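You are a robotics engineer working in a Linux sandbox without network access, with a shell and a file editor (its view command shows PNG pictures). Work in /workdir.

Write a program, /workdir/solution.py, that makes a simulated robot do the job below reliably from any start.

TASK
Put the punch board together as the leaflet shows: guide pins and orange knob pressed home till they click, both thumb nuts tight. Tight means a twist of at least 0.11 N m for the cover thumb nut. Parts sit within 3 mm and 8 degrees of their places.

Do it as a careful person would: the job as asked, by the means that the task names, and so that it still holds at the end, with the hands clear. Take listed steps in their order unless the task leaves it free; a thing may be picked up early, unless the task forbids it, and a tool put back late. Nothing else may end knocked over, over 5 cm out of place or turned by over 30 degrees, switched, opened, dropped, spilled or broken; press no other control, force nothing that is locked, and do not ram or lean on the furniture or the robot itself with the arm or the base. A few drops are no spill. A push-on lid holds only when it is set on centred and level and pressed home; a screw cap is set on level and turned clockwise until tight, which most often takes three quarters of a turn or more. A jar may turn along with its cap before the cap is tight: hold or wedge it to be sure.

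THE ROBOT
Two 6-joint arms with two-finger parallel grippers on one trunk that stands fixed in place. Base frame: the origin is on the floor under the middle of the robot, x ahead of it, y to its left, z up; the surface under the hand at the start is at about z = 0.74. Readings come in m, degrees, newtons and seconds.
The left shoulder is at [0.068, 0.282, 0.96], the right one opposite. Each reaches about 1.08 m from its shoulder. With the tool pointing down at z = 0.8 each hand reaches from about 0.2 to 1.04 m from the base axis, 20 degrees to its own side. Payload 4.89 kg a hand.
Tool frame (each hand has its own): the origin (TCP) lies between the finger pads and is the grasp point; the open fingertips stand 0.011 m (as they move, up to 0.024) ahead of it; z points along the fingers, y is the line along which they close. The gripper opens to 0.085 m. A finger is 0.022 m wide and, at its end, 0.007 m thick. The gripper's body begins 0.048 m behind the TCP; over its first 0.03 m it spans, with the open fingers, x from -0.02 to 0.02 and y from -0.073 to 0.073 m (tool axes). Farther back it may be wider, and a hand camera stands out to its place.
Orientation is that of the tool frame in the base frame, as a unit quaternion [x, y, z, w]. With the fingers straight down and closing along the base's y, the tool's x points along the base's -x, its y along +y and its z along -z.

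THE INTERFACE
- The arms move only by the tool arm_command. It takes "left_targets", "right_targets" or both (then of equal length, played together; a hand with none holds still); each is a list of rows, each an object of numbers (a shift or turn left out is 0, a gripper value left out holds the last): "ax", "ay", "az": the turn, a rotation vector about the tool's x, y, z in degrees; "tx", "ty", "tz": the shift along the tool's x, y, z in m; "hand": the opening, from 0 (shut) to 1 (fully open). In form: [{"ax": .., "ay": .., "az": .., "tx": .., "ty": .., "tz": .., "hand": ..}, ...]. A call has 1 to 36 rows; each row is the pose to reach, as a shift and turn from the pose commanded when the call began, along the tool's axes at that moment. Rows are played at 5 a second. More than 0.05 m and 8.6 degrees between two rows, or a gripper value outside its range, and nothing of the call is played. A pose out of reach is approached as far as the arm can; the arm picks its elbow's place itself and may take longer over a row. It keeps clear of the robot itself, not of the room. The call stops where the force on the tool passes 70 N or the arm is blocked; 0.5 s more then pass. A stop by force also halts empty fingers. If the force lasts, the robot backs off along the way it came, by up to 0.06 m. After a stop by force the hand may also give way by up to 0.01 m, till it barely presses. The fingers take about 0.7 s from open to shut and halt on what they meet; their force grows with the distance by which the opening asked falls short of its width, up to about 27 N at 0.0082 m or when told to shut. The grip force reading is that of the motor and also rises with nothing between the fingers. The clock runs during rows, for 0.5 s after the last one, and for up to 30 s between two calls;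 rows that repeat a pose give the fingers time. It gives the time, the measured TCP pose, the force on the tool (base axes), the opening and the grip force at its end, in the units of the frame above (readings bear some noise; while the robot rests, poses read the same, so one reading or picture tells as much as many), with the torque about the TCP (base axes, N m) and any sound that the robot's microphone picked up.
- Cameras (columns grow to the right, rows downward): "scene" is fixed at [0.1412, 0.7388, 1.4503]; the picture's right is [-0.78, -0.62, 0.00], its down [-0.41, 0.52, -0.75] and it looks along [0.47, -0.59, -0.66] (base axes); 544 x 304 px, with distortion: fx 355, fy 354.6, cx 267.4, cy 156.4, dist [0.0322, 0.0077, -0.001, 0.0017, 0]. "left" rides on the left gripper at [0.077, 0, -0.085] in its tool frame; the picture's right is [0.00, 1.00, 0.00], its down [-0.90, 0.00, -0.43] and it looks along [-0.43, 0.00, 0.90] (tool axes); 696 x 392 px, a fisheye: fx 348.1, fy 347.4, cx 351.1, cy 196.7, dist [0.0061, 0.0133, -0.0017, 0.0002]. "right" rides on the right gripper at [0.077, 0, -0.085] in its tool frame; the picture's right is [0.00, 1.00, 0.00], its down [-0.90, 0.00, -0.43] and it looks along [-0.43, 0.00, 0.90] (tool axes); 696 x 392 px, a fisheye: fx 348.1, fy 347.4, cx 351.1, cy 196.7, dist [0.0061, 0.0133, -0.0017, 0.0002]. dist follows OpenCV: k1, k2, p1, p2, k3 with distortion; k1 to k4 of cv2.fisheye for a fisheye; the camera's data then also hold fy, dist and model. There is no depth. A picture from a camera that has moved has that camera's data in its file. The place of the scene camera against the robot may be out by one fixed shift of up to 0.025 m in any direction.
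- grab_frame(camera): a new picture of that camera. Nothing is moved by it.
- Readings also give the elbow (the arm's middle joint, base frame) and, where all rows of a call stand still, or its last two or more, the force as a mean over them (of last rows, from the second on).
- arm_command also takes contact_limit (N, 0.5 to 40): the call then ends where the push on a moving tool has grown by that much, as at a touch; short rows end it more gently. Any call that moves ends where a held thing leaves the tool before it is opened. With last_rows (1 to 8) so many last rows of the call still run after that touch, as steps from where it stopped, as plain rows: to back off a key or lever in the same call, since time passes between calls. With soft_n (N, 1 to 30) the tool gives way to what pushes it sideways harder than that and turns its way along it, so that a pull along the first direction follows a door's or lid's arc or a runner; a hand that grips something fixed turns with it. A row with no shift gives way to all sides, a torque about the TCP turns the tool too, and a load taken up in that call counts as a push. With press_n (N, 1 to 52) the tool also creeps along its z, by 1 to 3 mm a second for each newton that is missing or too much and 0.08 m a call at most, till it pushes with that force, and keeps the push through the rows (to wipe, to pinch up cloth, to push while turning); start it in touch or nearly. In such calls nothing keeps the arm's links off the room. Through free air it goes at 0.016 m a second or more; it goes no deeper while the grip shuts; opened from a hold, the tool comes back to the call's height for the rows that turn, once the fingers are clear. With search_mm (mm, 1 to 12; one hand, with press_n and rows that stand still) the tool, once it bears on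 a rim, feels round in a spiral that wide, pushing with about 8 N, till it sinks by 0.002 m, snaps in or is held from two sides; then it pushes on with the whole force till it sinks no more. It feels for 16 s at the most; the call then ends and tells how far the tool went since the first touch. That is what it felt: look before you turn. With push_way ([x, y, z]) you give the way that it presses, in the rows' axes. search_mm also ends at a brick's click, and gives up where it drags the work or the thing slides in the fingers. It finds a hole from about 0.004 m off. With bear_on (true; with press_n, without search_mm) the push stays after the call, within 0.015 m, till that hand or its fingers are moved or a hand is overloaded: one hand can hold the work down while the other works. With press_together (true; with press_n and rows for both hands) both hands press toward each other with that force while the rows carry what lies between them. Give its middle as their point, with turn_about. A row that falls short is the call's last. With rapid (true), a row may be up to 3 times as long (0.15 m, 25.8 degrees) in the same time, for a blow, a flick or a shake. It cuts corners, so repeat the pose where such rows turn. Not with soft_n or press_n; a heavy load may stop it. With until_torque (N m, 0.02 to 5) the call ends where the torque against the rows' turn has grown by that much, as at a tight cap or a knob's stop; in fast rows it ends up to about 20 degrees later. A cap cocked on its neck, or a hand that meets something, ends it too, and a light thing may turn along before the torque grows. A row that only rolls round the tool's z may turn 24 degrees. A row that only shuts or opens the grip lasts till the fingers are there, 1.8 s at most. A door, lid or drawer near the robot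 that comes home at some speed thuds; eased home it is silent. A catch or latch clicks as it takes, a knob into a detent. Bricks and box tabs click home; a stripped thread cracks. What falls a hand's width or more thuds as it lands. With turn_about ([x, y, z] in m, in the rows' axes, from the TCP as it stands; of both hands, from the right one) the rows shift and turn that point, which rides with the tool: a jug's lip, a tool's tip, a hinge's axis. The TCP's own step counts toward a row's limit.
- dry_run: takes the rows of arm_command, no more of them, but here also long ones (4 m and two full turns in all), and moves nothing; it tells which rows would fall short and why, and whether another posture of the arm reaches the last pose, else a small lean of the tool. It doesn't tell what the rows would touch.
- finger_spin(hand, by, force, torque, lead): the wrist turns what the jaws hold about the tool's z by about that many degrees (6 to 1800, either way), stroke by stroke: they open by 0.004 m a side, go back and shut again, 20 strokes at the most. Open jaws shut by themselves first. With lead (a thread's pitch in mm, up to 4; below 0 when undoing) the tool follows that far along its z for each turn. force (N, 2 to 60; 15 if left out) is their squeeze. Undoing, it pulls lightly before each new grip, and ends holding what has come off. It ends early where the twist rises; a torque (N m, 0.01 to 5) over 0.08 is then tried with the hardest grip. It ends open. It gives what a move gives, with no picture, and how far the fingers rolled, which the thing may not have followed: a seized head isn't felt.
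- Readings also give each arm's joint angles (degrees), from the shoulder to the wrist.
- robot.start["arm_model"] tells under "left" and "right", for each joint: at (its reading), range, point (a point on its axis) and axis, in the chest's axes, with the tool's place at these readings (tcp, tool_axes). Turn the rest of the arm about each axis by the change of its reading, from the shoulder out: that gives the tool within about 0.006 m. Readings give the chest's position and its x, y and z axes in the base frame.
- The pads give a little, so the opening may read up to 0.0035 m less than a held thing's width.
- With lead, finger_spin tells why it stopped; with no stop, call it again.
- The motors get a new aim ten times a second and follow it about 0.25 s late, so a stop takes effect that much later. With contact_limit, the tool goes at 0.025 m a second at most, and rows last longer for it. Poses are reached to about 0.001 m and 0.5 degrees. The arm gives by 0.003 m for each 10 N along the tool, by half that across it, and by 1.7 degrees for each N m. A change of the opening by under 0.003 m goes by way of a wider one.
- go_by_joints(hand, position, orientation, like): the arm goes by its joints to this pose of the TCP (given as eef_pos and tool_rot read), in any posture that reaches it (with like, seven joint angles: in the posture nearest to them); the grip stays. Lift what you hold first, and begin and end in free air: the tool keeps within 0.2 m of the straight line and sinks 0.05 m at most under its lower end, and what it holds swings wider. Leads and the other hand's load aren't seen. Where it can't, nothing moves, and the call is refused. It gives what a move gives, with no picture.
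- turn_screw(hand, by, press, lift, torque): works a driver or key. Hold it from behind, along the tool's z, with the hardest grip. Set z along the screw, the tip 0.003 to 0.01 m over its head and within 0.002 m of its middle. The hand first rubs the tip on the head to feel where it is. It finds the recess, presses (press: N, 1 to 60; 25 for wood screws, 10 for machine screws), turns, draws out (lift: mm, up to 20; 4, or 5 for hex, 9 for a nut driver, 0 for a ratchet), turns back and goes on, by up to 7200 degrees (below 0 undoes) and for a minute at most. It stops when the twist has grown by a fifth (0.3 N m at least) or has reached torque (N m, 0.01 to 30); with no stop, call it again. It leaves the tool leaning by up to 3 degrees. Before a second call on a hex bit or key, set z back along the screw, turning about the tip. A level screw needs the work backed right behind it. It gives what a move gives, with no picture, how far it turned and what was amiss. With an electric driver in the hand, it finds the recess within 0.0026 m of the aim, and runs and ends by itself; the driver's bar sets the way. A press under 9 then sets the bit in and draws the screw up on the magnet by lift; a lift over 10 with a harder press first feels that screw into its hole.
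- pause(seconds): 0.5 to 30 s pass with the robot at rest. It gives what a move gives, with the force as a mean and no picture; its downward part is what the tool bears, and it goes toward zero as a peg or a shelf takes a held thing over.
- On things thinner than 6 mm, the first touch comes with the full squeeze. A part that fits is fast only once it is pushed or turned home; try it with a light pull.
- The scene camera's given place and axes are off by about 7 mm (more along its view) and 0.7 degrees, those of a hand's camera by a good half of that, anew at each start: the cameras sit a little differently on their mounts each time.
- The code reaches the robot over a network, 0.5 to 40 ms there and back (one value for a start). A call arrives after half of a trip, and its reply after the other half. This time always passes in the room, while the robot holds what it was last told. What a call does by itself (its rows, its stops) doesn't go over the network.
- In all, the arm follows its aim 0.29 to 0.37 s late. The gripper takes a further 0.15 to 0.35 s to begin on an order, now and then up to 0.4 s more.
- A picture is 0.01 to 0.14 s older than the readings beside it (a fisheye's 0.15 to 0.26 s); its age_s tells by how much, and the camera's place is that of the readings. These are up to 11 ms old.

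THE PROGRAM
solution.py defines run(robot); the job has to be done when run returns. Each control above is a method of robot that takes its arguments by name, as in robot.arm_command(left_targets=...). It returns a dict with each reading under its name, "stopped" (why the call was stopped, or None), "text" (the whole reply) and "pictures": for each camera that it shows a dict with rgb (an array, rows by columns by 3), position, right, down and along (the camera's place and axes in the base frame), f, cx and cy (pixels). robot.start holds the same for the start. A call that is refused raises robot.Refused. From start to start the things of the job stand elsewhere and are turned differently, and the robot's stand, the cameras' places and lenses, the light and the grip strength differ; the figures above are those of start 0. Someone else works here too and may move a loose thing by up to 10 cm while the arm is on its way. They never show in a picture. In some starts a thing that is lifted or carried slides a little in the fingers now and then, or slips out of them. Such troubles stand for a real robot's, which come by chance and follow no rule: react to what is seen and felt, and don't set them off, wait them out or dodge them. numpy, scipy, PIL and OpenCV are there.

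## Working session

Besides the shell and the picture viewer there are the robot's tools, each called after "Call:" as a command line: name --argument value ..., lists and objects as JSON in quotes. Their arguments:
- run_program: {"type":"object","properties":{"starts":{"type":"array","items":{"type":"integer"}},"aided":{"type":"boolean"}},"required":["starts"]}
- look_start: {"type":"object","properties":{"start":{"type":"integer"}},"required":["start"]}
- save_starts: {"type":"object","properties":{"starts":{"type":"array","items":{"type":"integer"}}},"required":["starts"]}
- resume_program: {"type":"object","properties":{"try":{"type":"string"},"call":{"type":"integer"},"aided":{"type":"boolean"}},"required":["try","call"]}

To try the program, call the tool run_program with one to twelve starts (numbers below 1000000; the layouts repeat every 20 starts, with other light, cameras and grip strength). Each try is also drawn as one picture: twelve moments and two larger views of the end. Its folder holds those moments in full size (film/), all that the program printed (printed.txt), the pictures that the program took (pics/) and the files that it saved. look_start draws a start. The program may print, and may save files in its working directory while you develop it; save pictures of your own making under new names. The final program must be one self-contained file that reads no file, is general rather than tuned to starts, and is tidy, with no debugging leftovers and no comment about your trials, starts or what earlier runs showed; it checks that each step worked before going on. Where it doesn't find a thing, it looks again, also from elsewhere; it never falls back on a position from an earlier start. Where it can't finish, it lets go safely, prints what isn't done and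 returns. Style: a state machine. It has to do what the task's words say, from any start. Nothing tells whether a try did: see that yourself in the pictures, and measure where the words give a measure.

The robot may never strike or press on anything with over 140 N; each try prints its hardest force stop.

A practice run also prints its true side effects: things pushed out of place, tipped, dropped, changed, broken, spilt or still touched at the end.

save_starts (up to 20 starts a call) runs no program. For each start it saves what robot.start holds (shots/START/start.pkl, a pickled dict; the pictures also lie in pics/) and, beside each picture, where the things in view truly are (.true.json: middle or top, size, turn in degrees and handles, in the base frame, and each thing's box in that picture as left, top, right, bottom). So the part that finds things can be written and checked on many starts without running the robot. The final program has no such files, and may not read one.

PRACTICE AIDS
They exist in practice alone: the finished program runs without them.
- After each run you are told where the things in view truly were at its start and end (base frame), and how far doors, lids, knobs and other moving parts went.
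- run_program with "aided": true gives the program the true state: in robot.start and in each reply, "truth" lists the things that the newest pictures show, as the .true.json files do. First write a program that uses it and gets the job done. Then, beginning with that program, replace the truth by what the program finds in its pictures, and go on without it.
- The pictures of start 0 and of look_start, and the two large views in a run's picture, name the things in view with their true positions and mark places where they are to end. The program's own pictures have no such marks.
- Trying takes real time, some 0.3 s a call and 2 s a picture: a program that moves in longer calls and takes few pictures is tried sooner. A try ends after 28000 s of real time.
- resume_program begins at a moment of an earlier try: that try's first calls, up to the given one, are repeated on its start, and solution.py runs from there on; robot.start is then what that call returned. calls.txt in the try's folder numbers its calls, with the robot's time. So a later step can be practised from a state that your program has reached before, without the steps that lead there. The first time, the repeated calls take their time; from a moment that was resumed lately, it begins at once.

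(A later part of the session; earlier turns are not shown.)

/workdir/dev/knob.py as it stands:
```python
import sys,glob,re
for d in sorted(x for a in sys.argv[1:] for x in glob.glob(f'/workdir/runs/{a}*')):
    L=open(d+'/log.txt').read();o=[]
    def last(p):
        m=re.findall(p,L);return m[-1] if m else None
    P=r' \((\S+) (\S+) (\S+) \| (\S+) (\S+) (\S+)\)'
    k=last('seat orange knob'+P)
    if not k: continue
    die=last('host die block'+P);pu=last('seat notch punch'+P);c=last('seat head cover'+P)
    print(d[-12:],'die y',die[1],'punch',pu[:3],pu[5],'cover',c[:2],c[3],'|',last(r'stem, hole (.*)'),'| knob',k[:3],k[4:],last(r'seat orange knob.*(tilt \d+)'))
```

```bash
cd /workdir; cat src/i_job.py
```

```text
# ---------------------------------------------------------------- the job, as a state machine

TWIST = 0.15
PITCH = 0.8
PATIENCE = {"survey": 4, "search": 8, "locate": 24, "pick": 12, "carry": 24, "insert": 10, "push": 5,
            "shove": 6, "tighten": 12, "loosen": 2, "check": 10, "inspect": 3}


class Stuck(Exception):
    """The job can't go on."""


class Job(Planner):
    """Each state is a method that returns the next state."""

    def __init__(self, robot):
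        super().__init__(robot)
        self.part, self.way, self.views = self.parts[0], None, []
        self.visits = Counter()
        self.spin = self.as_seen = self.last_seen = None
        self.troubles = []

    # -------- helpers

    def enter(self, state):
        """Runs a state, unless it has come up too often for this part."""
        name = state.__name__
        self.visits[name] += 1
        if self.visits[name] > PATIENCE.get(name, 30):
            raise Stuck(f"'{name}' didn't lead on")
        return state()

    @property
    def clicked(self):
        return self.part.snaps and any(arm.clicked for arm in self.arms)

    def over_seat(self, height):
        """The tool pose that holds the part so far above its seat."""
        return self.seat_of(self.part) @ shift(*self.part.aside, height) @ self.spin @ inv(self.part.in_hand)

    def height(self):
        """How far the held part is above its seat."""
        return self.part.arm.tool[2, 3] - self.over_seat(0)[2, 3]

    def see_hold(self, view, guess):
        """Where the held part seems to be in the hand, and how well the view shows it there."""
        spreads = (0.01, 0.3, 0.01, 0.01, 0.01, 0.01) if self.part.round else (1.5, 0.3, 2, 0.5, 5, 0.5)
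        pose, score = fit(self.part.shape, view.tool @ guess, [view], spreads, NEAR,
                          self.around(self.part, view.tool[:3, 3]), view.tool @ shift(z=15))
        return inv(view.tool) @ pose, score

    def follow_slide(self, view):
        """Takes account of how the held part has slid in the fingers, and tells whether the view shows that.

        One view can't tell a round part's tilt; a round part is therefore left to the sense of touch.
        """
        part, down = self.part, unit(-view.tool[2, :3] * (1, 0, 1))

        def likeliest(*slides):
            sights = [(*self.see_hold(view, shift(*by * down) @ about((0, 0, 15), nudge((x, 0, 0, 0, tilt, 0)))
                                      @ self.as_seen), abs(by) < 1.2 and not tilt) for by, x, tilt in product(*slides)]
            return max(sights, key=lambda sight: sight[1] + 0.07 * sight[2])[:2]

        if part.round:
            seen, score = likeliest(np.arange(-8, 6 + part.shape.radius / 4, 0.5), [0], [0])
        else:
            seen, score = likeliest((0, 3, 6, 10), [0], (0, 12, -12))
            if score < 0.55:
                seen, score = likeliest(range(-6, 28, 4), range(-8, 9, 4), range(-24, 25, 12))
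        moved = apply(seen, part.shape.middle) - apply(self.as_seen, part.shape.middle)
        slid = score > 0.33 and (np.linalg.norm(moved) > 1.2 or gap(seen, self.as_seen)[1] > 1 + 35 / part.shape.radius)
        log('slide', slid, moved, turn_of(seen @ inv(self.as_seen)), score, 'w', part.arm.width, 'expect', apply(view.tool @ part.in_hand, part.shape.middle), devtruth(part, view.tool))  #DEV
        if slid:
            part.in_hand, self.as_seen = seen @ inv(self.as_seen) @ part.in_hand, seen
        part.pose = view.tool @ part.in_hand
        return part.round or score > 0.42

    def centre(self):
        """Brings the held part back over the middle of its seat, so that it neither binds nor leans."""
        self.follow_base([self.part.arm.view()])
        self.part.arm.feel(self.over_seat(self.height() + 0.3), 0.5, 3)

    def let_go(self):
        arm = self.part.arm
        if arm.holding:
            self.part.pose = arm.tool @ self.part.in_hand
        self.held, arm.holding, self.part.top = None, False, self.part.pose[:3, 2]
        arm.grip(max(self.way.width, arm.width) + 8)

    @staticmethod
    def rise(arm):
        """Takes the hand up and away from the work."""
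        arm.move(arm.drawn_in(shift(z=16) @ arm.aim), step=5, rest=0)
        arm.move(arm.drawn_in(shift(z=65) @ arm.aim), step=20, rest=0)

    def on_seat(self, part, views):
        """The part's pose on or near its seat, and how well the views show it there."""
        seat = self.seat_of(part)
        tilt = min(4, part.shape.radius / 7)
        guesses = [seat @ shift(x, y, z) @ turn(x=lean) for z in {0, part.proud / 2, part.proud} for lean in (0, 4)
                   for x, y in ((0, 0), (1.5, 0), (-1.5, 0), (0, 1.5), (0, -1.5))]
        guesses += [part.turned(seat, by) for by in part.doubles if not part.round]
        return best_fit(part.shape, guesses, views, (1.5, 1.5, 2, tilt, tilt, 2), NEAR, self.around(part, seat[:3, 3]))

    def off_seat(self, part, pose):
        """How far the part's middle is beside and above its place, and by how much the part is turned."""
        seat = self.seat_of(part)
        x, y, z = apply(pose, part.shape.middle) - apply(seat, part.shape.middle)
        turned = angle(pose[:3, 2], seat[:3, 2]) if part.round else gap(pose, seat)[1]
        return np.hypot(x, y), z, turned

    def sits(self, part, pose, height):
        beside, above, turned = self.off_seat(part, pose)
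        return beside < 2.8 + height / 4 and above < height + 2.5 and turned < 7

    # -------- states: finding

    def survey(self):
        """Looks at the whole table."""
        self.views = self.sweep((0, 100, -70, 40)[self.visits["survey"] - 1])
        if self.base.pose is None:
            return self.tune_cameras
        return self.take_stock if self.follow_base(self.views) else self.survey

    def tune_cameras(self):
        """Calibrates both hand cameras on the base."""
        guesses = self.guess_base(self.views)
        if not guesses:
            return self.survey
        self.base.pose = guesses[0]
        self.find_leaflet(self.views)
        for arm in reversed(self.arms):
            own = [view for view in self.views if view.side == arm.side]
            for stance in ((300, 0, -12), (250, 0, 0, 22), (240, -70), (270, -130),
                           (250, 0, 20), (250, 0, 0, -22), (270, 70), (240, 130)):
                own += self.look(arm, apply(self.base.pose, (0, 15, 10)), *stance)
            showing = [view for view in own if Trace(view, self.base.shape, self.base.pose).share > 0.5]
            pose, mount, score = calibrate(self.base.shape, self.base.pose, showing, arm.mount)
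            log(arm.side, len(showing), pose, mount, score)  #DEV
            if score < 0.55:
                self.base.pose = None
                return self.survey
            self.base.pose, arm.mount = pose, mount
            for view in own:
                view.correct(mount)
            self.views = [view for view in self.views if view.side != arm.side] + own
        self.find_leaflet(self.views)
        return self.take_stock

    def take_stock(self):
        """Finds the boards and the loose parts."""
        self.find_boards(self.views)
        self.find_parts([part for part in self.parts if not part.done], self.views)
        missing = any(thing.pose is None for thing in (self.part, *self.boards))
        return self.survey if missing else self.locate

    def search(self):
        """Looks round the place where the part was last seen."""
        part, centre, yaw = self.part, shift(*self.last_seen[:2], TABLE), 50 * self.visits["search"]
        arm = self.nearer_arm(self.last_seen)
        part.pose, self.views = None, self.look(arm, centre[:3, 3], 220, 0)
        for way in range(yaw, yaw + 360, 72):
            self.views += self.look(arm, apply(centre @ turn(z=way), (85, 0, 0)), 220, 0)
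        if np.linalg.norm(self.last_seen - self.base.middle) < 200:
            self.follow_base(self.views)
        self.find_parts([part], self.views, self.last_seen[:2] - 200, self.last_seen[:2] + 200, 0.7)
        if part.pose is not None:
            return self.locate
        by_seat = np.linalg.norm((self.last_seen - self.seat_of(part)[:3, 3])[:2]) < 20
        return self.check if by_seat and self.visits["search"] % 2 else self.survey

    def locate(self):
        """Measures the part's pose from near by, and from more sides if it is small or doesn't lie flat."""
        part, views = self.part, []
        if part.pose is None:
            return self.survey
        self.last_seen = part.middle
        if part.top is None:        # if it doesn't stand, it has toppled off its board
            part.top = unit(min((part.middle - board.middle for board in self.boards), key=np.linalg.norm))
        for yaw in ((0, 80), (40, -50), (-80, 15))[(self.visits["locate"] - 1) % 3]:
            views += self.mask_known(self.look_over(part.middle, 175 + 0.6 * part.shape.radius, yaw), part)
            pose, score, flat = self.measure(part, views)
            if score < 0.3 or flat and score > 0.55 and not isinstance(part, Spring):
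                break
        if self.visits["survey"] < 2 and any(self.has_moved(board, views) for board in self.boards):
            return self.survey
        if score < GLIMPSED:
            part.not_at.append(part.middle)
            return self.search
        part.pose = part.faced(pose, views)
        log('located', part.pose, part.middle, flat, devtruth(part, part.pose))  #DEV
        return self.check if self.sits(part, part.pose, part.proud) and self.visits["check"] < 4 else self.pick

    # -------- states: moving a part

    def pick(self):
        """Plans the grasp, makes sure that the part is still there, and brings the open fingers round it."""
        part, way = self.part, self.plan_to_seat(self.part)
        self.spin = way.arm and inv(self.seat_of(part)) @ way.target
        if way.cost > (11 if isinstance(part, (Pin, Spring, Stylus)) else 6):
            staged = self.plan_to_table(part)
            if staged.cost + 3 + 5 * self.visits["lay_down"] < way.cost:
                way, self.spin = staged, None
        if not way.arm:
            return self.shove
        self.way, part.arm, arm, tool = way, way.arm, way.arm, way.source @ way.hold
        self.tried.append(tool)
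        log('plan', self.spin is not None, way.cost, arm.side, 'hold', way.hold, 'pick', tool, 'put', way.target @ way.hold, way.opening, way.slack)  #DEV

        up = unit(tool[2, :3] * (1, 0, 1))
        clear = apply(part.pose, part.shape.skin)[:, 2].max() + 8 - apply(tool, (0, 0, 24))[2]
        self.travel(arm, arm.drawn_in(shift(z=45) @ tool @ shift(*up * clear)), way.opening)
        arm.move(arm.drawn_in(tool @ shift(*up * clear)), step=12, rest=2)
        views = [arm.view()]
        pose, score = fit(part.shape, part.pose, views, (1, 1, 0.3, 1, 1, 2), NEAR, self.around(part, part.middle))
        log('hover', pose, score, gap(pose, part.pose)[0])  #DEV
        if score + max(0, part.likeness(pose, views)) < 0.28 or gap(pose, part.pose)[0] > 2:
            self.rise(arm)
            return self.locate
        if arm.feel(tool, 3) and gap(tool, arm.tool)[0] > 2.5:
            self.rise(arm)
            return self.survey if self.visits["pick"] % 3 == 0 else self.locate
        if isinstance(part, Pin) and abs(part.pose[2, 2]) < 0.5:
            arm.feel(tool @ shift(*up * -3), 0.7, 2)
        log('down', inv(tool) @ arm.tool, arm.force)  #DEV
        return self.grasp

    def shove(self):
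        """Pushes a part into the open with the shut fingers, if they can't get round it where it lies."""
        arm, start, end = self.plan_to_shove(self.part)
        if not arm:
            return self.locate
        log('shove', arm.side, start, end)  #DEV
        self.tried.append(start)
        self.travel(arm, arm.drawn_in(shift(z=60) @ start), 0)
        if not arm.feel(shift(z=12) @ start, 5) and not arm.feel(start, 1, 2):
            arm.feel(end, 2, 3)
            self.last_seen = self.part.middle + (arm.tool - start)[:3, 3]
        log('shoved', arm.tool, arm.force)  #DEV
        self.rise(arm)
        return self.search

    def grasp(self):
        """Shuts the fingers, checks the width of what they hold, and lifts it."""
        part, way, arm = self.part, self.way, self.way.arm
        arm.grip(way.width - 11)
        log('gripped', arm.width, arm.force)  #DEV
        if abs(arm.width - way.width + 0.5) > min(3, 1.5 + way.width / 20):
            part.not_at += [part.middle] * int(arm.width < arm.opening + 2.5)
            arm.grip(way.opening)
            self.rise(arm)
            return self.locate
        x, _, z = (inv(arm.tool) @ way.source)[:3, 3]
        part.in_hand = placed(inv(way.hold), (x, inv(way.hold)[1, 3], z))
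        self.held, arm.holding = part, True
        self.as_seen = part.in_hand if part.round else self.see_hold(arm.view(), part.in_hand)[0]
        if arm.feel(arm.aim @ shift(*unit(arm.tool[2, :3] * (1, 0, 1)) * 13), 3, 12):
            self.let_go()
            self.rise(arm)
            return self.locate
        return self.lay_down if self.spin is None else self.carry

    def lay_down(self):
        """Sets the part down where it can be taken anew."""
        part, arm = self.part, self.part.arm
        self.convey(arm, shift(z=16) @ self.way.target @ inv(part.in_hand))
        self.follow_slide(arm.view())
        tool = self.way.target @ inv(part.in_hand)
        if not arm.feel(shift(z=7) @ tool, 5):
            arm.feel(shift(z=-24) @ tool, 1, 2)
        log('laid', (arm.tool - tool)[:3, 3], arm.force)  #DEV
        self.let_go()
        self.rise(arm)
        return self.finish if self.troubles else self.locate

    def carry(self):
        """Brings the part over its seat, and looks whether the part and the base are still where they were."""
        part, arm = self.part, self.part.arm
        self.convey(arm, self.over_seat(max(part.stroke + 12, TABLE + 40 - self.seat_of(part)[2, 3])))
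        view = arm.view()
        if not self.follow_slide(view):
            part.in_hand = shift(*-20 * arm.tool[2, :3]) @ part.in_hand
            return self.put_aside
        if not self.follow_base([view]) and not self.follow_base(self.look_over(self.base.middle, 320, 0, arm)):
            return self.put_aside
        tool, nut = self.over_seat(self.way.slack), isinstance(part, Nut)
        if not arm.reaches(tool, -25 if nut else -3):
            return self.put_aside
        astray = gap(arm.tool, arm.drawn_in(placed(tool, (*tool[:2, 3], arm.tool[2, 3]))))[0] > 8
        return self.carry if astray else self.insert

    def put_aside(self):
        """Chooses a place on the table for a part that can't go on its seat as it is held."""
        part, arm = self.part, self.part.arm
        spot, back = shift(*self.free_spot(part)), inv(part.in_hand)
        options = [(10 * rank + min(99, self.strain(arm, target @ back, 30)), target)
                   for rank, rest in enumerate(part.rests + part.fallen) for yaw in range(0, 360, 30)
                   for target in part.equals(spot @ turn(z=yaw) @ part.resting(rest))]
        self.way = self.way._replace(target=min(options, key=lambda option: option[0])[1])
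        return self.lay_down

    def insert(self):
        """Lowers the part by touch. If it catches on the way, the hand feels round for the way in."""
        part, arm, slack = self.part, self.part.arm, self.way.slack
        deep_enough = max(part.proud, part.slack / 2, slack) + 1.8
        if not arm.feel(self.over_seat(part.stroke + 6), 5):
            if not arm.feel(self.over_seat(max(part.stroke - 5, slack)), 1):
                arm.feel(self.over_seat(slack or -3), 1.5)
        log('home', self.height(), (arm.tool - self.over_seat(0))[:2, 3], arm.force)  #DEV
        if self.height() > deep_enough:
            self.follow_slide(arm.view())
            arm.feel(self.over_seat(min(slack or -3, self.height())), 1, 6)
            log('again', self.height(), (arm.tool - self.over_seat(0))[:2, 3], arm.force)  #DEV
        if self.height() > deep_enough:
            arm.press(9 if part.snaps else 7, search_mm=4 + 2 * (self.visits["insert"] % 3 == 2))
            if part.wobbly:
                self.centre()
                arm.feel(self.over_seat(min(slack or -3, self.height())), 1)
            elif self.height() > slack:
                arm.feel(shift(z=-4) @ arm.aim, 1)
            log('searched', self.height(), (arm.tool - self.over_seat(0))[:2, 3], arm.force)  #DEV
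        if self.height() > deep_enough + (3 if isinstance(part, Knob) else 0.7) and not self.clicked:
            return self.withdraw
        if part.snaps:
            return self.snap
        return {Nut: self.tighten, Cover: self.settle}.get(type(part), self.release)

    def withdraw(self):
        """Lifts a part that didn't go in, to try again; every third time with a new hold."""
        part, arm = self.part, self.part.arm
        arm.move(arm.drawn_in(shift(z=part.stroke + 8 - self.height()) @ arm.aim), step=4)
        return self.carry if self.visits["withdraw"] % 3 else self.put_aside

    def settle(self):
        """Slides the cover forward against the studs, since the punch's stem hangs forward of its hole.

        If no hand could stand upright over a stud, the base is first drawn a little nearer by the cover.
        """
        arm = self.part.arm
        tools = [self.seat_of(nut) @ shift(z=75) @ DOWN for nut in self.parts if isinstance(nut, Nut)]
        pull = max((min(((other.drawn_in(tool) - tool)[:3, 3] for other in self.arms), key=np.linalg.norm)
                    for tool in tools), key=np.linalg.norm)
        if pull.any():
            pull = unit(pull) * min(np.linalg.norm(pull) + 4, 38)
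            log('pull', pull)  #DEV
            arm.feel(shift(*pull + 2 * unit(pull)) @ arm.aim, 2, 20)
            self.move_base(shift(*pull) @ self.base.pose)
            self.centre()
        arm.feel(shift(*-1.7 * self.base.pose[:3, 1]) @ arm.aim, 0.5, 8)
        return self.release

    def release(self):
        self.let_go()
        self.rise(self.part.arm)
        return self.check

    # -------- states: making a part fast

    def snap(self):
        """Presses the held part home, with no more force than the fingers' hold bears."""
        part, arm = self.part, self.part.arm
        for force in (12, 15):
            if not self.clicked:
                arm.press(force)
                log('snap', self.height(), (arm.tool - self.over_seat(0))[:2, 3], arm.force, arm.clicked)  #DEV
        if self.clicked and part.wobbly:
            part.aside = (0, 0)
            self.centre()
        if not self.clicked and self.visits["snap"] % 2:
            self.follow_slide(arm.view())
            if self.height() > 2:
                return self.withdraw
        return self.release

    def come_down(self, tool, opening, leans):
        """Brings a hand from above to just short of a pose at the part, or of one that is as good."""
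        arm, tool = self.plan_from_above(self.part, tool, opening, leans)
        if not arm:
            raise Stuck("no hand has room there")
        self.part.arm = arm
        self.travel(arm, arm.drawn_in(shift(z=60) @ tool), opening)
        arm.feel(shift(z=6) @ tool, 5)
        return arm, tool

    def push(self):
        """Presses with a shut finger on top of a part that hasn't clicked yet."""
        part = self.part
        top = shift(*apply(part.pose, (0, 0, part.shape.skin[:, 2].max())))
        arm, tool = self.come_down(top @ DOWN @ shift(0, 3.5 * isinstance(part, Pin), -fingertips(0)), 0, (0, -8, -18))
        arm.feel(shift(z=-8) @ tool, 1, 3)
        log('touch', (arm.tool - tool)[:3, 3], arm.tool[:3, 3])  #DEV
        for force in (16, 24, 32, 40):
            if not self.clicked:
                arm.press(force)
        part.fast = True
        self.rise(arm)
        return self.check

    def tighten(self):
        """Spins the nut down its stud till it bears the twist."""
        part, arm = self.part, self.part.arm
        self.held, arm.holding, part.pose = None, False, self.seat_of(part)
        reply = arm.note(self.robot.finger_spin(hand=arm.side, by=1080, force=15, torque=TWIST, lead=PITCH))
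        log('spin', self.height(), (arm.tool - self.over_seat(0))[:2, 3], reply['stopped'], reply.get('fingers rolled'), reply.get('strokes'))  #DEV
        part.fast = "torque asked for" in str(reply["stopped"])
        if not part.fast and self.visits["tighten"] % 4:
            x, y, z = apply(part.pose, (0, 0, fingertips(22) + 4))
            upright = swing(arm.tool[:3, 2], -UP) @ arm.tool
            arm.feel(placed(upright, (x, y, max(z, arm.tool[2, 3]))), 2)
            return self.tighten
        self.rise(arm)
        return self.check

    def loosen(self):
        """Turns a nut back that hasn't run down its stud, so that it can start afresh."""
        middle = shift(*self.seat_of(self.part)[:2, 3], self.part.pose[2, 3] + fingertips(22) + 4)
        arm, tool = self.come_down(middle @ DOWN, 32, (0,))
        arm.feel(tool, 2)
        arm.note(self.robot.finger_spin(hand=arm.side, by=-180, force=30, lead=-PITCH))
        return self.tighten

    # -------- states: checking and ending

    def check(self):
        """Looks whether the part sits on its seat, if need be from other sides too.

        A part that went home without its click is taken out again; if its ends look alike, it was upside down.
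        """
        part, views = self.part, []
        part.pose = self.seat_of(part)
        self.last_seen = part.middle
        for yaw in ((0, 80), (-70, 40))[(self.visits["check"] - 1) % 2]:
            views += self.look_over((part.middle + apply(self.base.pose, (0, 40, 30))) / 2, 200, yaw, part.arm)
            self.follow_base(views)
            pose, score = self.on_seat(part, views)
            log('   seat', part.name, inv(self.base.pose) @ pose, score, np.array(self.off_seat(part, pose)), part.fast, devtruth(part, pose))  #DEV
            if score > (0.35 if part.fast else 0.46) and self.sits(part, part.faced(pose, views), part.proud):
                part.pose = pose
                break
        else:
            part.fast = False
            if not self.clicked:
                return self.search
        if part.proud and not self.clicked:
            if not (part.fast and self.sits(part, pose, 0)):
                return self.push if part.snaps else self.loosen
            if part.snaps:
                part.fast, part.top = False, -UP
                part.pose = part.faced(pose, views)
                return self.pick
        part.done, self.views = True, views
        return self.next_part

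    def next_part(self):
        """Turns to the next part, and measures what it goes on. The knob must meet both the hole and the stem."""
        self.visits, self.tried = Counter(inspect=self.visits["inspect"]), []
        if all(part.done for part in self.parts):
            return self.inspect
        self.part = next(part for part in self.parts if not part.done)
        for arm in self.arms:
            arm.clicked = False
        host = self.part.host
        if host:
            guesses = (self.on_seat(host, self.views)[0], self.seat_of(host))
            host.pose = best_fit(host.shape, guesses, self.views, LEVEL, NEAR, self.around(host, host.middle))[0]
            log('   host', host.name, inv(self.base.pose) @ host.pose, devtruth(host, host.pose))  #DEV
        if isinstance(self.part, Knob):
            ends = [apply(self.on_seat(part, self.views)[0], part.knob_at) for part in self.parts if part.knob_at]
            self.part.aside = apply(inv(self.seat_of(self.part)), ends).mean(0)[:2]
            log('   stem, hole', *apply(inv(self.seat_of(self.part)), ends))  #DEV
        return self.locate

    def recover(self):
        """The part has slipped out of the hand. If it has toppled, then most likely the way it was going."""
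        part, going = self.part, unit((self.way.target - self.way.source)[:3, 3] * (1, 1, 0))
        part.pose = part.arm.tool @ part.in_hand
        part.top = part.pose[:3, 2] + part.pose[2, 2] * going
        self.held, part.arm.holding, self.last_seen = None, False, part.middle
        self.rise(part.arm)
        return self.check if self.off_seat(part, part.pose)[0] < 6 else self.search

    def inspect(self):
        """Looks whether all that shows of the finished board is still in its place."""
        middle = apply(self.base.pose, (0, 50, 30))
        self.views = [view for yaw in (-45, 45) for view in self.look_over(middle, 270, yaw)]
        self.follow_base(self.views)
        for part in self.parts:
            if isinstance(part, (Fence, Cover, Stylus)):
                pose, score = self.on_seat(part, self.views)
                part.done = score > 0.3 and self.off_seat(part, pose)[0] < 4
                log('   final', part.name, score, np.array(self.off_seat(part, pose)))  #DEV
        return self.finish if all(part.done for part in self.parts) else self.next_part

    def give_up(self):
        """Sets down what the hand still holds; if that goes wrong too, opens the hand where it is."""
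        if self.held and len(self.troubles) == 1:
            return self.put_aside
        if self.held:
            self.let_go()
        return self.finish if len(self.troubles) < 3 else None

    def finish(self):
        """Takes the hands clear."""
        for arm in self.arms:
            self.travel(arm, arm.home, 85)


def run(robot):
    robot = devwrap(robot)  #DEV
    cv2.setNumThreads(1)
    job = Job(robot)
    state = job.survey
    state = devresume(job, state)  #DEV
    while state:
        devstate(job, state)  #DEV
        try:
            state = job.enter(state)
        except Dropped:
            print(f"The {job.part.name} slipped out of the hand.")
            state = job.recover
        except Exception as trouble:        # stuck, refused or unforeseen: the hands must still let go safely
            import traceback; log(traceback.format_exc())  #DEV
            job.troubles.append(f"{job.part.name}: {trouble}")
            state = job.give_up
    devsave(job)  #DEV
    missing = [part.name for part in job.parts if not part.done]
    print(f"Not done: {', '.join(missing)} ({job.troubles[0]})." if missing else "The punch board is put together.")
```

```bash
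cd /workdir; cat src/e_parts.py src/d_arm.py
```

```text
# ---------------------------------------------------------------- the parts

PIN_STANDS = [(-45, -70, 8.8, 18, 3.8), (-95, -70, 8.8, 18, 3.8)]
STYLUS_STAND = (95, 85, 11.8, 28, 7.2)
PUNCH_REST = (box(-94.7, -56.3, -65.7, -42), 24.7)

GREY = ((-0.12, -0.25, -3), (0.15, 0.2, 2))
CREAM = ((-0.12, -0.05, -0.7), (0.18, 0.35, 2))
BRASS = ((-0.1, 0.18, -3), (0.33, 1.2, 2))
ORANGE = ((0.15, 0.45, -3), (0.7, 1.6, 2))
BROWN = ((0.12, 0.05, -3), (0.9, 0.7, 0))

UPRIGHT, ON_FRONT, ON_BACK, UPSIDE_DOWN = np.eye(4), turn(x=90), turn(x=-90), turn(x=180)

Grip = namedtuple("Grip", "frame height width")     # the fingers close along the frame's x; its z is the height's
ALONG_Y, BY_THE_ENDS = turn(z=90), turn(y=90)


class Thing:
    """Something on the table. Its pose is None as long as it hasn't been found."""

    def __init__(self, name, shape):
        self.name, self.shape, self.pose = name, shape, None
        self.done = False

    @property
    def middle(self):
        return apply(self.pose, self.shape.middle)


class Part(Thing):
    """A part of the punch board. Its seat is its place on the base, or on the part that is its host."""

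    rests = (UPRIGHT,)      # how it lies as a rule
    fallen = ()             # how else it can lie
    doubles = ()            # turns after which it looks much the same
    tints = GREY            # the least and the most that its tint can be
    grips = ()              # where it can be held
    floor = 1.5             # the fingertips must stay above this height of the part
    slack = 0.0             # it may be let go so far above its seat
    stroke = 0.0            # it meets what guides it so far above its seat
    proud = 0.0             # it stands so far above its seat till it is pressed or turned home
    headroom = 11.0         # it is carried so far above all else, to clear it even if it slides in the fingers
    wobbly = False          # what guides it gives way
    knob_at = None          # where it meets the knob
    twin_ends = False       # its top and its foot look alike
    round = snaps = False

    def __init__(self, name, seat, host=None):
        super().__init__(name, self.shape)
        self.seat, self.host = seat, host
        self.arm = self.in_hand = None
        self.top = None     # the direction in which its top should point, by what has happened to it
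        self.fast, self.not_at, self.aside = False, [], (0, 0)

    @property
    def leaning(self):
        """All the ways in which it can lie when it leans on something."""
        return [turn(x=tilt) @ turn(z=spin) for tilt in range(20, 180, 24)
                for spin in np.arange(0, 1 if self.round else 350, 28 / np.sin(np.radians(tilt)))]

    def resting(self, rest):
        """The part's pose when it lies that way on level ground, with its middle over the origin."""
        return shift(*-apply(rest, self.shape.middle)[:2], -apply(rest, self.shape.skin)[:, 2].min()) @ rest

    def doubts(self, pose):
        """How often the part has been looked for there in vain."""
        return sum(np.linalg.norm(apply(pose, self.shape.middle) - place) < 8 for place in self.not_at)

    def turned(self, pose, by):
        return pose @ about(self.shape.middle, by)

    def faced(self, pose, views):
        """Of the poses that have the same outline as this one, the likeliest."""
        return self.turned(pose, UPSIDE_DOWN) if self.twin_ends and pose[:3, 2] @ (self.top + 0.3 * UP) < 0 else pose

    def likeness(self, pose, views):
        """What its surface, as the views show it, adds to the belief in the part or takes from it."""
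        return 0.0

    def equals(self, pose):
        """All the poses that come to the same as this one."""
        return [pose @ turn(z=heading(pose[2, :2]) + yaw) for yaw in range(0, 360, 15)] if self.round else [pose]


class Die(Part):
    shape, floor, stroke = die_shape(), 6.8, 5.4
    fallen = (UPSIDE_DOWN, ON_BACK, turn(y=90), turn(y=-90))
    grips = (Grip(shift(0, 11, 9.9) @ ALONG_Y, 9.8, 26), Grip(shift(0, 9, 7.4), 14.8, 48))


class Pin(Part):
    shape, floor, slack, stroke = pin_shape(), 17, 3, 9.7
    proud, snaps = 6.3, True
    round = twin_ends = True
    rests = (ON_FRONT, UPRIGHT)
    grips = (Grip(shift(z=23.75) @ ALONG_Y, 23.5, 6), Grip(shift(z=7.75) @ ALONG_Y, 11.5, 6),
             Grip(shift(z=18.75) @ BY_THE_ENDS, 6, 37.5))

    def likeness(self, pose, views):
        gleams = [self.gleam(pose, view) for view in views if 55 < angle(view.eye - pose[:3, 3], pose[:3, 2]) < 125]
        return 0.4 * np.mean(gleams or [0.2]) - 0.16 if abs(pose[2, 2]) < 0.98 else 0.0

    @staticmethod
    def gleam(pose, view):
        """The share of the pin's length along which its axis is lighter than both its sides, and not beyond it."""
        axis = apply(pose, np.outer(np.r_[-13:-3, 4:34, 41:51], UP))
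        across = unit(np.cross(pose[:3, 2], view.eye - pose[:3, 3]))
        pixels = view.project(axis + np.outer((-2.7, 2.7, -0.6, 0.6), across)[:, None])
        light = np.log(sample(view.rgb, pixels).mean(-1) + 8)
        ridge = np.clip(10 * (light[2:].min(0) - light[:2].max(0)), 0, 1) * view.shows(pixels).all(0)
        return max(0, ridge[10:40].mean() - max(ridge[:10].mean(), ridge[40:].mean()))


class Spring(Part):
    shape, slack, stroke = spring_shape(), 12, 28
    round = twin_ends = wobbly = True
    rests = (UPRIGHT, ON_FRONT)
    grips = (Grip(shift(z=7) @ ALONG_Y, 13, 11.6), Grip(shift(z=7) @ BY_THE_ENDS, 11, 13.8))


class Punch(Part):
    shape, floor, stroke, wobbly = punch_shape(), 14, 14, True
    rests, knob_at = (turn(x=-36.3), UPRIGHT), (0, -14.9, 35.5)
    fallen = (turn(x=-163), ON_FRONT, ON_BACK, turn(y=65), turn(y=-65))
    grips = (Grip(shift(0, -1, 24.05), 9.9, 44), Grip(shift(0, -8.4, 24.05) @ ALONG_Y, 9.9, 38.8))


class Fence(Part):
    shape, stroke = fence_shape(), 54
    fallen = (ON_FRONT, ON_BACK, turn(y=90), turn(y=-90), UPSIDE_DOWN)
    doubles = (turn(z=180), shift(x=10) @ turn(z=180))
    grips = (Grip(shift(5, 0, 4.85) @ ALONG_Y, 9.7, 25.6),)
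    numerals = ()

    def faced(self, pose, views):
        return max((pose, self.turned(pose, UPSIDE_DOWN)), key=lambda way: sum(self.ink(way, view) for view in views))

    def ink(self, pose, view):
        """Above 0 if the view shows the scale's numerals, below 0 if it should show them and doesn't."""
        pixels = view.project(apply(pose, np.add(self.numerals, [[(x, 0, 0)] for x in (0, -4.7, 4.7)])))
        if angle(view.eye - pose[:3, 3], pose[:3, 2]) > 70 or not view.shows(pixels).all():
            return 0.0
        light = np.log(sample(view.rgb, pixels).mean(-1) + 8)
        return np.clip(np.median(light[1:].mean(0) - light[0]), 0, 0.2) - 0.05


class InchFence(Fence):
    tints, numerals = CREAM, [(x, 6.4, 9.7) for x in (-2.3, 22.7)]


class CentimetreFence(Fence):
    tints, numerals = ORANGE, [(x, -6.5, 9.7) for x in (-8.2, 1.6, 11.4, 21.2)]


class Cover(Part):
    shape, floor, stroke, headroom, knob_at = cover_shape(), 12, 44, 25, (0, -4.9, 33.3)
    fallen, doubles = (UPSIDE_DOWN, ON_FRONT, ON_BACK), (turn(z=180),)
    grips = (Grip(shift(z=23.5) @ ALONG_Y, 19, 51.8),)


class Nut(Part):
    shape, tints, floor, stroke, proud, round = nut_shape(), BRASS, 2.5, 10.3, 6.3, True
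    rests, doubles = (UPRIGHT, ON_FRONT), (UPSIDE_DOWN,)
    grips = (Grip(shift(z=8) @ ALONG_Y, 10, 22),)


class Knob(Part):
    shape, tints, floor, stroke, proud = knob_shape(), ORANGE, 13, 10, 3
    round = snaps = wobbly = True
    rests, doubles = (UPRIGHT, ON_FRONT), (UPSIDE_DOWN,)
    grips = (Grip(shift(z=10.7) @ ALONG_Y, 21.4, 30),)


class Stylus(Part):
    shape, tints, floor, slack, stroke, round = stylus_shape(), BROWN, 48, 20, 22, True
    rests = (ON_FRONT, UPRIGHT)
    grips = (Grip(shift(z=51) @ ALONG_Y, 42, 12),)


def leaflet_parts():
    """The parts in the leaflet's order."""
    die = Die("die block", shift(0, 44, 4.6))
    return [die,
            Pin("left guide pin", shift(-13, 11, 5.2), die), Pin("right guide pin", shift(13, 11, 5.2), die),
            Spring("left spring", shift(-13, 11, 14.9), die), Spring("right spring", shift(13, 11, 14.9), die),
            Punch("notch punch", shift(0, 11, 9.8), die),
            InchFence("inch fence", shift(-78.5, 55, 10) @ turn(z=180)),
            CentimetreFence("centimetre fence", shift(78.5, 55, 10)),
            Cover("head cover", shift(0, 45, 20)),
            Nut("left thumb nut", shift(-50, 55, 53.7)), Nut("right thumb nut", shift(50, 55, 53.7)),
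            Knob("orange knob", shift(0, 40.1, 43.6)),
            Stylus("stylus", shift(112, 83, 10))]


# ---------------------------------------------------------------- an arm

FULL_STRETCH = 812.0
POSE_SCATTER = np.diag(np.square([0.45, 0.45, 0.45, 0.12, 0.12, 0.12]))


class Dropped(Exception):
    """What the hand held has slipped out of it."""


class Arm:
    """One arm with its gripper and its camera."""

    def __init__(self, robot, side):
        self.robot, self.side = robot, side
        self.sign = 1 if side == "left" else -1
        self.shoulder = 1000 * (np.array(robot.start["arm_model"][side]["point"][0]) + robot.start["chest position"])
        self.home = shift(430, 480 * self.sign, 980) @ DOWN
        self.mount = np.zeros(10)
        self.holding = self.clicked = False
        self.note(robot.start)
        self.opening = self.width

    def note(self, reply):
        self.tool = shift(*np.array(reply[self.side + "_eef_pos"]) * 1000)
        self.tool[:3, :3] = Rotation.from_quat(reply[self.side + "_tool_rot"]).as_matrix()
        self.aim, self.doubt = self.tool, 4 * POSE_SCATTER
        self.width = 1000 * reply[self.side + "_width"]
        self.force = np.array(reply.get(self.side + "_mean force", reply[self.side + "_force"]))
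        devnote(self, reply)  #DEV
        return self.listen(reply)

    def listen(self, reply):
        self.clicked |= bool(re.search("heard:.*(snap|click)", reply.get("text", "")))
        return reply

    def posture(self, tool):
        """How far the arm must stretch for a pose, its pan, its wrist's roll and its wrist's joints."""
        wrist = apply(tool, [0, 0, -242])
        out = wrist - self.shoulder
        pan = heading(out) + self.sign * np.degrees(np.arcsin(134 / max(134, np.hypot(*out[:2]))))
        across = turn(z=pan)[:3, 1]
        ahead = unit(np.cross(tool[:3, 2], across))
        inner = wrist - 100 * ahead
        outer = inner + self.sign * 134 * across
        roll = np.degrees(np.arctan2(-ahead @ tool[:3, 1], -ahead @ tool[:3, 0]))
        return np.linalg.norm(outer - self.shoulder), pan, roll, np.array([inner, outer])

    def reaches(self, tool, spare=0.0):
        stretch, _, roll, joints = self.posture(tool)
        ahead = np.hypot(*(joints[1] - self.shoulder)[:2])
        return stretch < FULL_STRETCH - spare and ahead > 190 and abs(roll) < 168 and joints[0, 2] > TABLE + 85

    def drawn_in(self, tool):
        """The pose, shifted towards the shoulder as far as it is out of reach."""
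        beyond = max(0.0, self.posture(tool)[0] - FULL_STRETCH + 3)
        return shift(*1.1 * beyond * unit((self.shoulder - tool[:3, 3])[:2])) @ tool

    def lean_and_yaw(self, tool):
        """A pose's turn as a lean and a yaw, counted so that the wrist never has to pass its stop."""
        lean = swing(-UP, tool[:3, 2])
        _, pan, roll, _ = self.posture(tool)
        yaw = heading(-(inv(lean) @ tool)[:3, 0])
        return np.r_[turn_of(lean)[:2], pan + roll + wrap(yaw - pan - roll)]

    def path(self, goals, step):
        """Poses about step mm apart on straight lines through the goals; long steps ease in and out."""
        poses = [self.aim]
        for goal in goals:
            a, b = (np.r_[pose[:3, 3], self.lean_and_yaw(pose)] for pose in (poses[-1], goal))
            count = int(max(np.linalg.norm((b - a)[:3]) / step, np.linalg.norm((b - a)[3:]) / 7)) + 1
            strides = np.r_[0.4, np.ones(count - 1), 0.5, 0.2] if step > 16 else np.ones(count)
            between = a + np.outer(np.cumsum(strides) / strides.sum(), b - a)
            poses += [shift(*v[:3]) @ turn(v[3], v[4]) @ turn(z=v[5]) @ DOWN for v in between]
        return poses[1:]

    def follow(self, start, end, doubt):
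        """Rows count from the commanded pose, which the readings show only roughly: this keeps track of it."""
        back = inv(end) @ start
        carry = np.kron(np.eye(2), back[:3, :3])
        carry[:3, 3:] = np.radians(np.cross(back[:3, 3], back[:3, :3].T).T)
        doubt = carry @ doubt @ carry.T + 0.02 * POSE_SCATTER
        miss = inv(end) @ self.tool
        miss = np.r_[miss[:3, 3], turn_of(miss)]
        weight = np.linalg.inv(doubt + POSE_SCATTER)
        if miss @ weight @ miss < 60:
            self.aim, self.doubt = end @ nudge(doubt @ weight @ miss), doubt - doubt @ weight @ doubt
        else: log('   aim lost', miss)  #DEV

    def play(self, poses, width=None, **options):
        self.opening = self.opening if width is None else float(np.clip(width, 0, 85))
        for chunk in np.array_split(poses, (len(poses) + 35) // 36):
            aim, doubt, before, rows = self.aim, self.doubt, self.width, []
            for step in inv(aim) @ chunk:
                row = dict(zip(("tx", "ty", "tz", "ax", "ay", "az"), np.r_[step[:3, 3] / 1000, turn_of(step)].tolist()))
                rows.append(row if width is None else dict(row, hand=self.opening / 85))
            reply = self.note(self.robot.arm_command(**{self.side + "_targets": rows}, **options))
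            slipped = self.width < before - 2 and "left the tool" in reply["text"]
            if self.holding and (slipped or self.width < self.opening + 2.5):
                raise Dropped
            if reply["stopped"]:
                break
            if "press_n" not in options:
                self.follow(aim, chunk[-1], doubt)
        return reply

    def move(self, *goals, step=42, rest=1, width=None, **options):
        """Goes through the goals in straight lines, step mm a row, and rests for some rows."""
        poses = self.path(goals, step) or [self.aim]
        return self.play(poses + poses[-1:] * rest, width, **options)

    def grip(self, width):
        return self.move(rest=2, width=width)

    def feel(self, goal, step, force=4):
        """Goes slowly towards the goal. Tells whether a touch stopped it."""
        return bool(self.move(goal, step=step, contact_limit=force)["stopped"])

    def press(self, force, **options):
        """Presses straight down and eases off again."""
        self.move(rest=10, press_n=force, push_way=(-self.tool[2, :3]).tolist(), **options)
        log('   pressed', force, self.tool[:3, 3], self.force, self.clicked)  #DEV
        for _ in range(4):
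            if self.force[2] > 2:
                self.move(shift(z=0.35 * self.force[2] + 0.6) @ self.aim, step=4, rest=2)

    def view(self):
        view = View(self.listen(self.robot.grab_frame(camera=self.side))["pictures"][self.side], self.tool @ CAMERA)
        view.side, view.tool = self.side, self.tool
        view.correct(self.mount)
        view.mask(hand_shape(round(self.width), False), self.tool, 5 if self.mount.any() else 35)
        devview(self, view)  #DEV
        return view


def viewpoint(target, distance, yaw, pitch=0.0, roll=0.0):
    """The tool pose that shows the target a little above the middle of the picture, clear of the fingers."""
    tool = turn(z=yaw) @ turn(y=-pitch) @ turn(x=roll) @ DOWN
    return placed(tool, target - apply(tool @ CAMERA @ turn(x=8), [0, 0, distance]))
```

```bash
cd /workdir; cat src/f_cell.py; ls runs/019_start122; python3 dev/knob.py 017 018; cat build.py; ls dev
```

```text
# ---------------------------------------------------------------- moving about the table

CRUISE = TABLE + 170


class Cell:
    """The two arms, and what is known of the things on the table."""

    def __init__(self, robot):
        self.robot = robot
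        self.arms = [Arm(robot, "left"), Arm(robot, "right")]
        self.base = Thing("base", base_shape())
        self.leaflet = Thing("leaflet", leaflet_shape())
        self.boards = [Thing("board with the pins", board_shape(PIN_STANDS)),
                       Thing("board with the stylus", board_shape([STYLUS_STAND], [PUNCH_REST]))]
        self.parts = leaflet_parts()
        self.held = None

    def things(self, *but):
        everything = [self.base, self.leaflet, *self.boards, *self.parts]
        return [thing for thing in everything if thing.pose is not None and thing not in (self.held, *but)]

    def terrain(self, part, margin=0):
        """The terrain without the part."""
        return Terrain(self.things(part, self.leaflet), margin)

    def bodies(self, arm, tool, width):
        """The shapes and poses of the hand and of what it holds."""
        hand = [(hand_shape(round(width)), tool)]
        return hand + [(self.held.shape, tool @ self.held.in_hand)] if arm.holding else hand

    def clearances(self, arm, tool, width, *but):
        """How much room the hand, the wrist and what the hand holds have towards each solid near them."""
        room, joints = [], arm.posture(tool)[3]
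        for shape, pose in self.bodies(arm, tool, width):
            room.append([apply(pose, shape.skin)[:, 2].min() - TABLE])
            for thing in self.things(*but):
                there = inv(pose) @ thing.pose
                if shape.distances(apply(there, [thing.shape.middle])).min() < thing.shape.radius + 40:
                    room.append(thing.shape.distances(apply(inv(there), shape.skin)).min(0))
                    room.append(shape.distances(apply(there, thing.shape.skin)).min(0))
        room.append([thing.shape.distances(apply(inv(thing.pose), joints)).min() - 70 for thing in self.things(*but)])
        return np.concatenate(room)

    def travel(self, arm, goal, width=None):
        """Takes the hand to a pose in free air, over and round what is in the way. The other arm makes room."""
        for other in self.arms:
            if other is not arm and goal is not arm.home and gap(other.tool, other.home)[0] > 20:
                self.travel(other, other.home)

        def above(pose, farthest=np.inf):
            x, y, z = pose[:3, 3]
            return arm.drawn_in(placed(pose, (min(x, farthest), y, max(z, CRUISE))))

        def room(route):
            widest = max(arm.width, width or 0)
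            return min(min(self.clearances(arm, pose, widest).min(), 30 if arm.reaches(pose, -4) else 5)
                       for pose in arm.path(route, 25)[2:])

        routes = [[goal], [above(arm.aim), above(goal), goal],
                  [above(arm.aim), above(arm.aim, 650), above(goal, 650), above(goal), goal]]
        routes = [[b for a, b in zip([arm.aim] + route, route) if b is goal or gap(a, b)[0] > 1 < gap(b, goal)[0]]
                  for route in routes]
        route = next((route for route in routes if room(route) > 25), None) or max(routes, key=room)
        arm.move(*route, step=24 if arm.holding else 42, rest=2, width=width)

    def low_route(self, arm, goal, bow, terrain):
        """Poses close above the terrain on a line, bowed to one side, that ends over the goal. Gives its cost too."""
        poses = np.array([arm.aim, *arm.path([placed(goal, (*goal[:2, 3], arm.aim[2, 3]))], 13)])
        count = np.arange(len(poses))
        aside = bow * np.cross(UP, (goal - arm.aim)[:3, 3])
        poses[:, :3, 3] += np.outer(np.sin(np.pi * count / count[-1]), aside)
        skin = np.vstack([apply(pose, shape.skin) for shape, pose in self.bodies(arm, np.eye(4), arm.width)])
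        lowest = self.held.headroom + np.array([pose[2, 3] - terrain.clearance(apply(pose, skin)) for pose in poses])
        lowest[[0, -1]] = np.maximum(lowest[[0, -1]], (arm.aim[2, 3], goal[2, 3]))
        poses[:, 2, 3] = (lowest - 14 * np.maximum(np.abs(count - count[:, None]) - 0.5, 0)).max(1)
        outwards = min(poses[[0, -1], 0, 3]) - poses[:, 0, 3].min()
        beyond = sum(not arm.reaches(pose, -4) for pose in poses)
        return (poses[:, 2, 3].mean() + 10 * abs(bow) + 0.3 * outwards + 20 * beyond), poses

    def convey(self, arm, goal):
        """Takes what the hand holds to a pose over the goal, slowly and low, so that it can't fall far."""
        terrain = self.terrain(self.held, 12)
        routes = [self.low_route(arm, goal, bow, terrain) for bow in (0, 0.12, -0.12, 0.25, -0.25, 0.4, -0.4)]
        for _, poses in sorted(routes, key=lambda route: route[0]):
            route = [arm.drawn_in(pose) for pose in poses]
            log('   route', len(route), np.array([p[2, 3] for p in route[::3]]).round(), min(self.clearances(arm, pose, arm.width).min() for pose in route))  #DEV
            if all(self.clearances(arm, pose, arm.width).min() > 6 for pose in route):
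                arm.move(route[0], step=8, rest=0)
                return arm.move(*route[1:], step=16, rest=2)
        return self.travel(arm, arm.drawn_in(shift(z=40) @ goal))

    def look(self, arm, target, distance, yaw, pitch=0.0, roll=0.0):
        """A view of the target; yaw counts from the arm's own way to it. The hand leans as its reach demands."""
        frame = shift(*target) @ turn(z=heading(target - arm.shoulder))
        for farther, lean in product((0, 40, 90, 150), (0, 6, -6, 12, -12, 18, -20, 24, 32, 40)):
            tool = frame @ turn(y=-lean) @ viewpoint(np.zeros(3), distance + farther, yaw, pitch, roll)
            width = None if arm.holding else 85
            if arm.reaches(tool, 15) and self.clearances(arm, tool, width or arm.width).min() > 28:
                self.travel(arm, tool, width)
                return [arm.view()]
        return []

    def nearer_arm(self, point):
        return min(self.arms, key=lambda arm: np.linalg.norm(point - arm.shoulder))

    def look_over(self, target, distance, yaw=0.0, arm=None):
        """Two views of the target, from either side."""
        arm = arm or self.nearer_arm(target)
        return [view for roll in (22, -22) for view in self.look(arm, target, distance, yaw, 0, roll)]

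    def sweep(self, offset):
        """Views of all the table within reach; each offset gives other viewpoints."""
        views = []
        for arm in self.arms:
            stops = [(610 - 0.4 * offset, -20), (760 - 0.4 * offset, -15), (885, 10)]
            for y in (490 + offset, 280 + offset, 80 + offset):
                for x, pitch in stops:
                    self.travel(arm, arm.drawn_in(shift(x, y * arm.sign, TABLE + 195) @ turn(y=-pitch) @ DOWN), 85)
                    views.append(arm.view())
                stops.reverse()
        return views


calls.txt
film
film.png
pics
printed.txt
solution.py
017_start100 die y 44.5 punch ('0.3', '55.8', '15.1') 1.3 cover ('-0.8', '43.0') -0.2 | [-0.03 -0.91  6.06] [-0.87 -0.7   9.91] | knob ('0.1', '39.7', '43.3') ('0.3', '4.2') tilt 4
017_start101 die y 43.7 punch ('0.2', '55.5', '15.2') 2.6 cover ('-1.2', '43.3') -0.1 | [ 0.77 -1.77  5.79] [-1.03 -0.71 10.43] | knob ('-0.5', '39.1', '43.5') ('0.2', '3.7') tilt 3
017_start103 die y 44.6 punch ('0.5', '56.6', '14.5') 1.0 cover ('-0.2', '43.8') -0.0 | [-0.1  -0.7   5.27] [-0.5  -1.28 10.22] | knob ('0.4', '38.9', '43.7') ('-1.2', '3.8') tilt 4
017_start105 die y 44.7 punch ('0.1', '55.1', '14.8') 1.4 cover ('-0.1', '43.0') 0.0 | [ 0.03 -2.36  5.57] [ 0.4  -1.15  9.05] | knob ('-0.0', '38.1', '43.3') ('0.2', '4.7') tilt 5
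017_start107 die y 44.4 punch ('1.3', '55.7', '14.9') 1.9 cover ('0.5', '44.6') -0.5 | [ 0.83 -0.9   5.34] [ 0.4  -1.33 10.51] | knob ('1.5', '39.1', '43.6') ('0.1', '4.3') tilt 4
017_start108 die y 43.6 punch ('1.2', '55.7', '15.4') 3.3 cover ('-1.3', '44.0') -0.2 | [ 0.64 -1.52  5.89] [-1.42 -1.46  9.38] | knob ('-0.1', '39.1', '43.3') ('0.4', '4.0') tilt 3
017_start109 die y 44.4 punch ('-0.0', '55.7', '14.7') 1.5 cover ('0.3', '44.6') 0.3 | [-0.6  -0.97  5.34] [ 0.25 -0.76 10.24] | knob ('0.5', '39.2', '43.4') ('-0.7', '3.0') tilt 3
018_start110 die y 44.2 punch ('-0.3', '56.0', '14.9') 4.3 cover ('1.1', '43.5') 0.2 | [-0.45 -1.57  5.04] [ 0.82 -0.71  9.54] | knob ('0.9', '39.3', '43.4') ('-0.2', '4.2') tilt 4
018_start111 die y 44.5 punch ('-0.4', '55.6', '15.6') 3.0 cover ('1.3', '43.6') 0.1 | [-0.91 -0.78  5.5 ] [ 0.47 -1.14  8.85] | knob ('-0.0', '38.8', '43.6') ('-0.5', '3.6') tilt 4
018_start112 die y 44.7 punch ('1.0', '55.8', '15.0') 1.3 cover ('-0.9', '44.8') -0.3 | [ 0.2  -0.8   5.91] [-0.77 -1.   10.73] | knob ('0.7', '39.4', '44.0') ('-0.4', '3.6') tilt 3
018_start113 die y 43.7 punch ('-0.8', '55.6', '14.8') 2.6 cover ('0.4', '43.7') -0.2 | [-1.15 -1.75  5.74] [ 0.49 -1.2  10.27] | knob ('0.4', '38.7', '43.0') ('-0.6', '2.5') tilt 3
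018_start114 die y 44.5 punch ('0.0', '55.5', '14.8') 3.2 cover ('-0.4', '44.2') 0.2 | [ 0.11 -1.08  5.1 ] [-0.24 -1.59  9.4 ] | knob ('-0.4', '39.5', '43.5') ('0.3', '4.3') tilt 4
018_start115 die y 44.2 punch ('0.3', '56.3', '15.3') 3.1 cover ('-0.3', '44.4') -0.3 | [-0.1  -0.75  6.84] [-0.1  -0.95 10.11] | knob ('-0.2', '38.3', '41.9') ('0.8', '4.6') tilt 5
018_start116 die y 44.6 punch ('0.8', '56.1', '15.0') 3.7 cover ('0.6', '44.1') 0.0 | [-0.12 -1.07  5.51] [ 0.6  -0.58  9.46] | knob ('1.1', '39.3', '43.3') ('-0.5', '4.1') tilt 4
018_start117 die y 44.5 punch ('-0.1', '55.8', '15.0') 1.4 cover ('0.2', '44.8') -0.1 | [ 0.85 -1.46  5.47] [ 0.38 -0.53  9.94] | knob ('0.6', '39.0', '42.9') ('1.0', '4.4') tilt 5
018_start118 die y 44.0 punch ('1.0', '55.5', '15.1') 2.0 cover ('-0.3', '43.7') -0.2 | [ 0.55 -1.01  4.91] [-0.08 -0.7   9.72] | knob ('0.4', '39.1', '43.1') ('0.3', '3.1') tilt 3
018_start119 die y 44.5 punch ('0.4', '56.0', '14.9') 1.9 cover ('-0.3', '43.2') -0.3 | [-0.4  -1.06  5.89] [-0.56 -1.19  9.84] | knob ('0.0', '39.4', '43.7') ('-0.1', '3.6') tilt 3
"""build.py [final] | [RUN:CALL ...] [extra.py]"""
import sys,glob,pickle,re
src=''.join(open(f).read() for f in sorted(glob.glob('/workdir/src/*.py')))
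a=sys.argv[1:]
if a and a[0]=='final': out=''.join(l for l in src.splitlines(True) if '#DEV' not in l)
else:
    out=src+'\n\n'+open('/workdir/dev/devlog.py').read();R=[]
    for x in a:
        if ':' in x:
            run,n=x.split(':');S=pickle.load(open(f'/workdir/runs/{run}/dump.pkl','rb'))['snaps'];s=[s for s in S if s['n']==int(n)][-1]
            t=[float(l.split()[1]) for l in open(f'/workdir/runs/{run}/calls.txt') if l.split()[0]==n][0]
            print(s['state'],s['part'],t);R.append((t,s))
    if R: out+='_RESUME=%r\n'%pickle.dumps(R)
    if a and a[-1].endswith('.py'): out+=open(a[-1]).read()
open('/workdir/solution.py','w').write(out);compile(out,'s','exec')
collect.py
d2.py
det.py
devlog.py
dims.py
dry.py
ed.py
env.py
flow.py
hidden.py
hist.py
homes.py
knob.py
lib0.py
mont.py
plans.py
refind.py
slides.py
slidetest.py
stress.py
tr.py
truth.py
x1.py
x2.py
```

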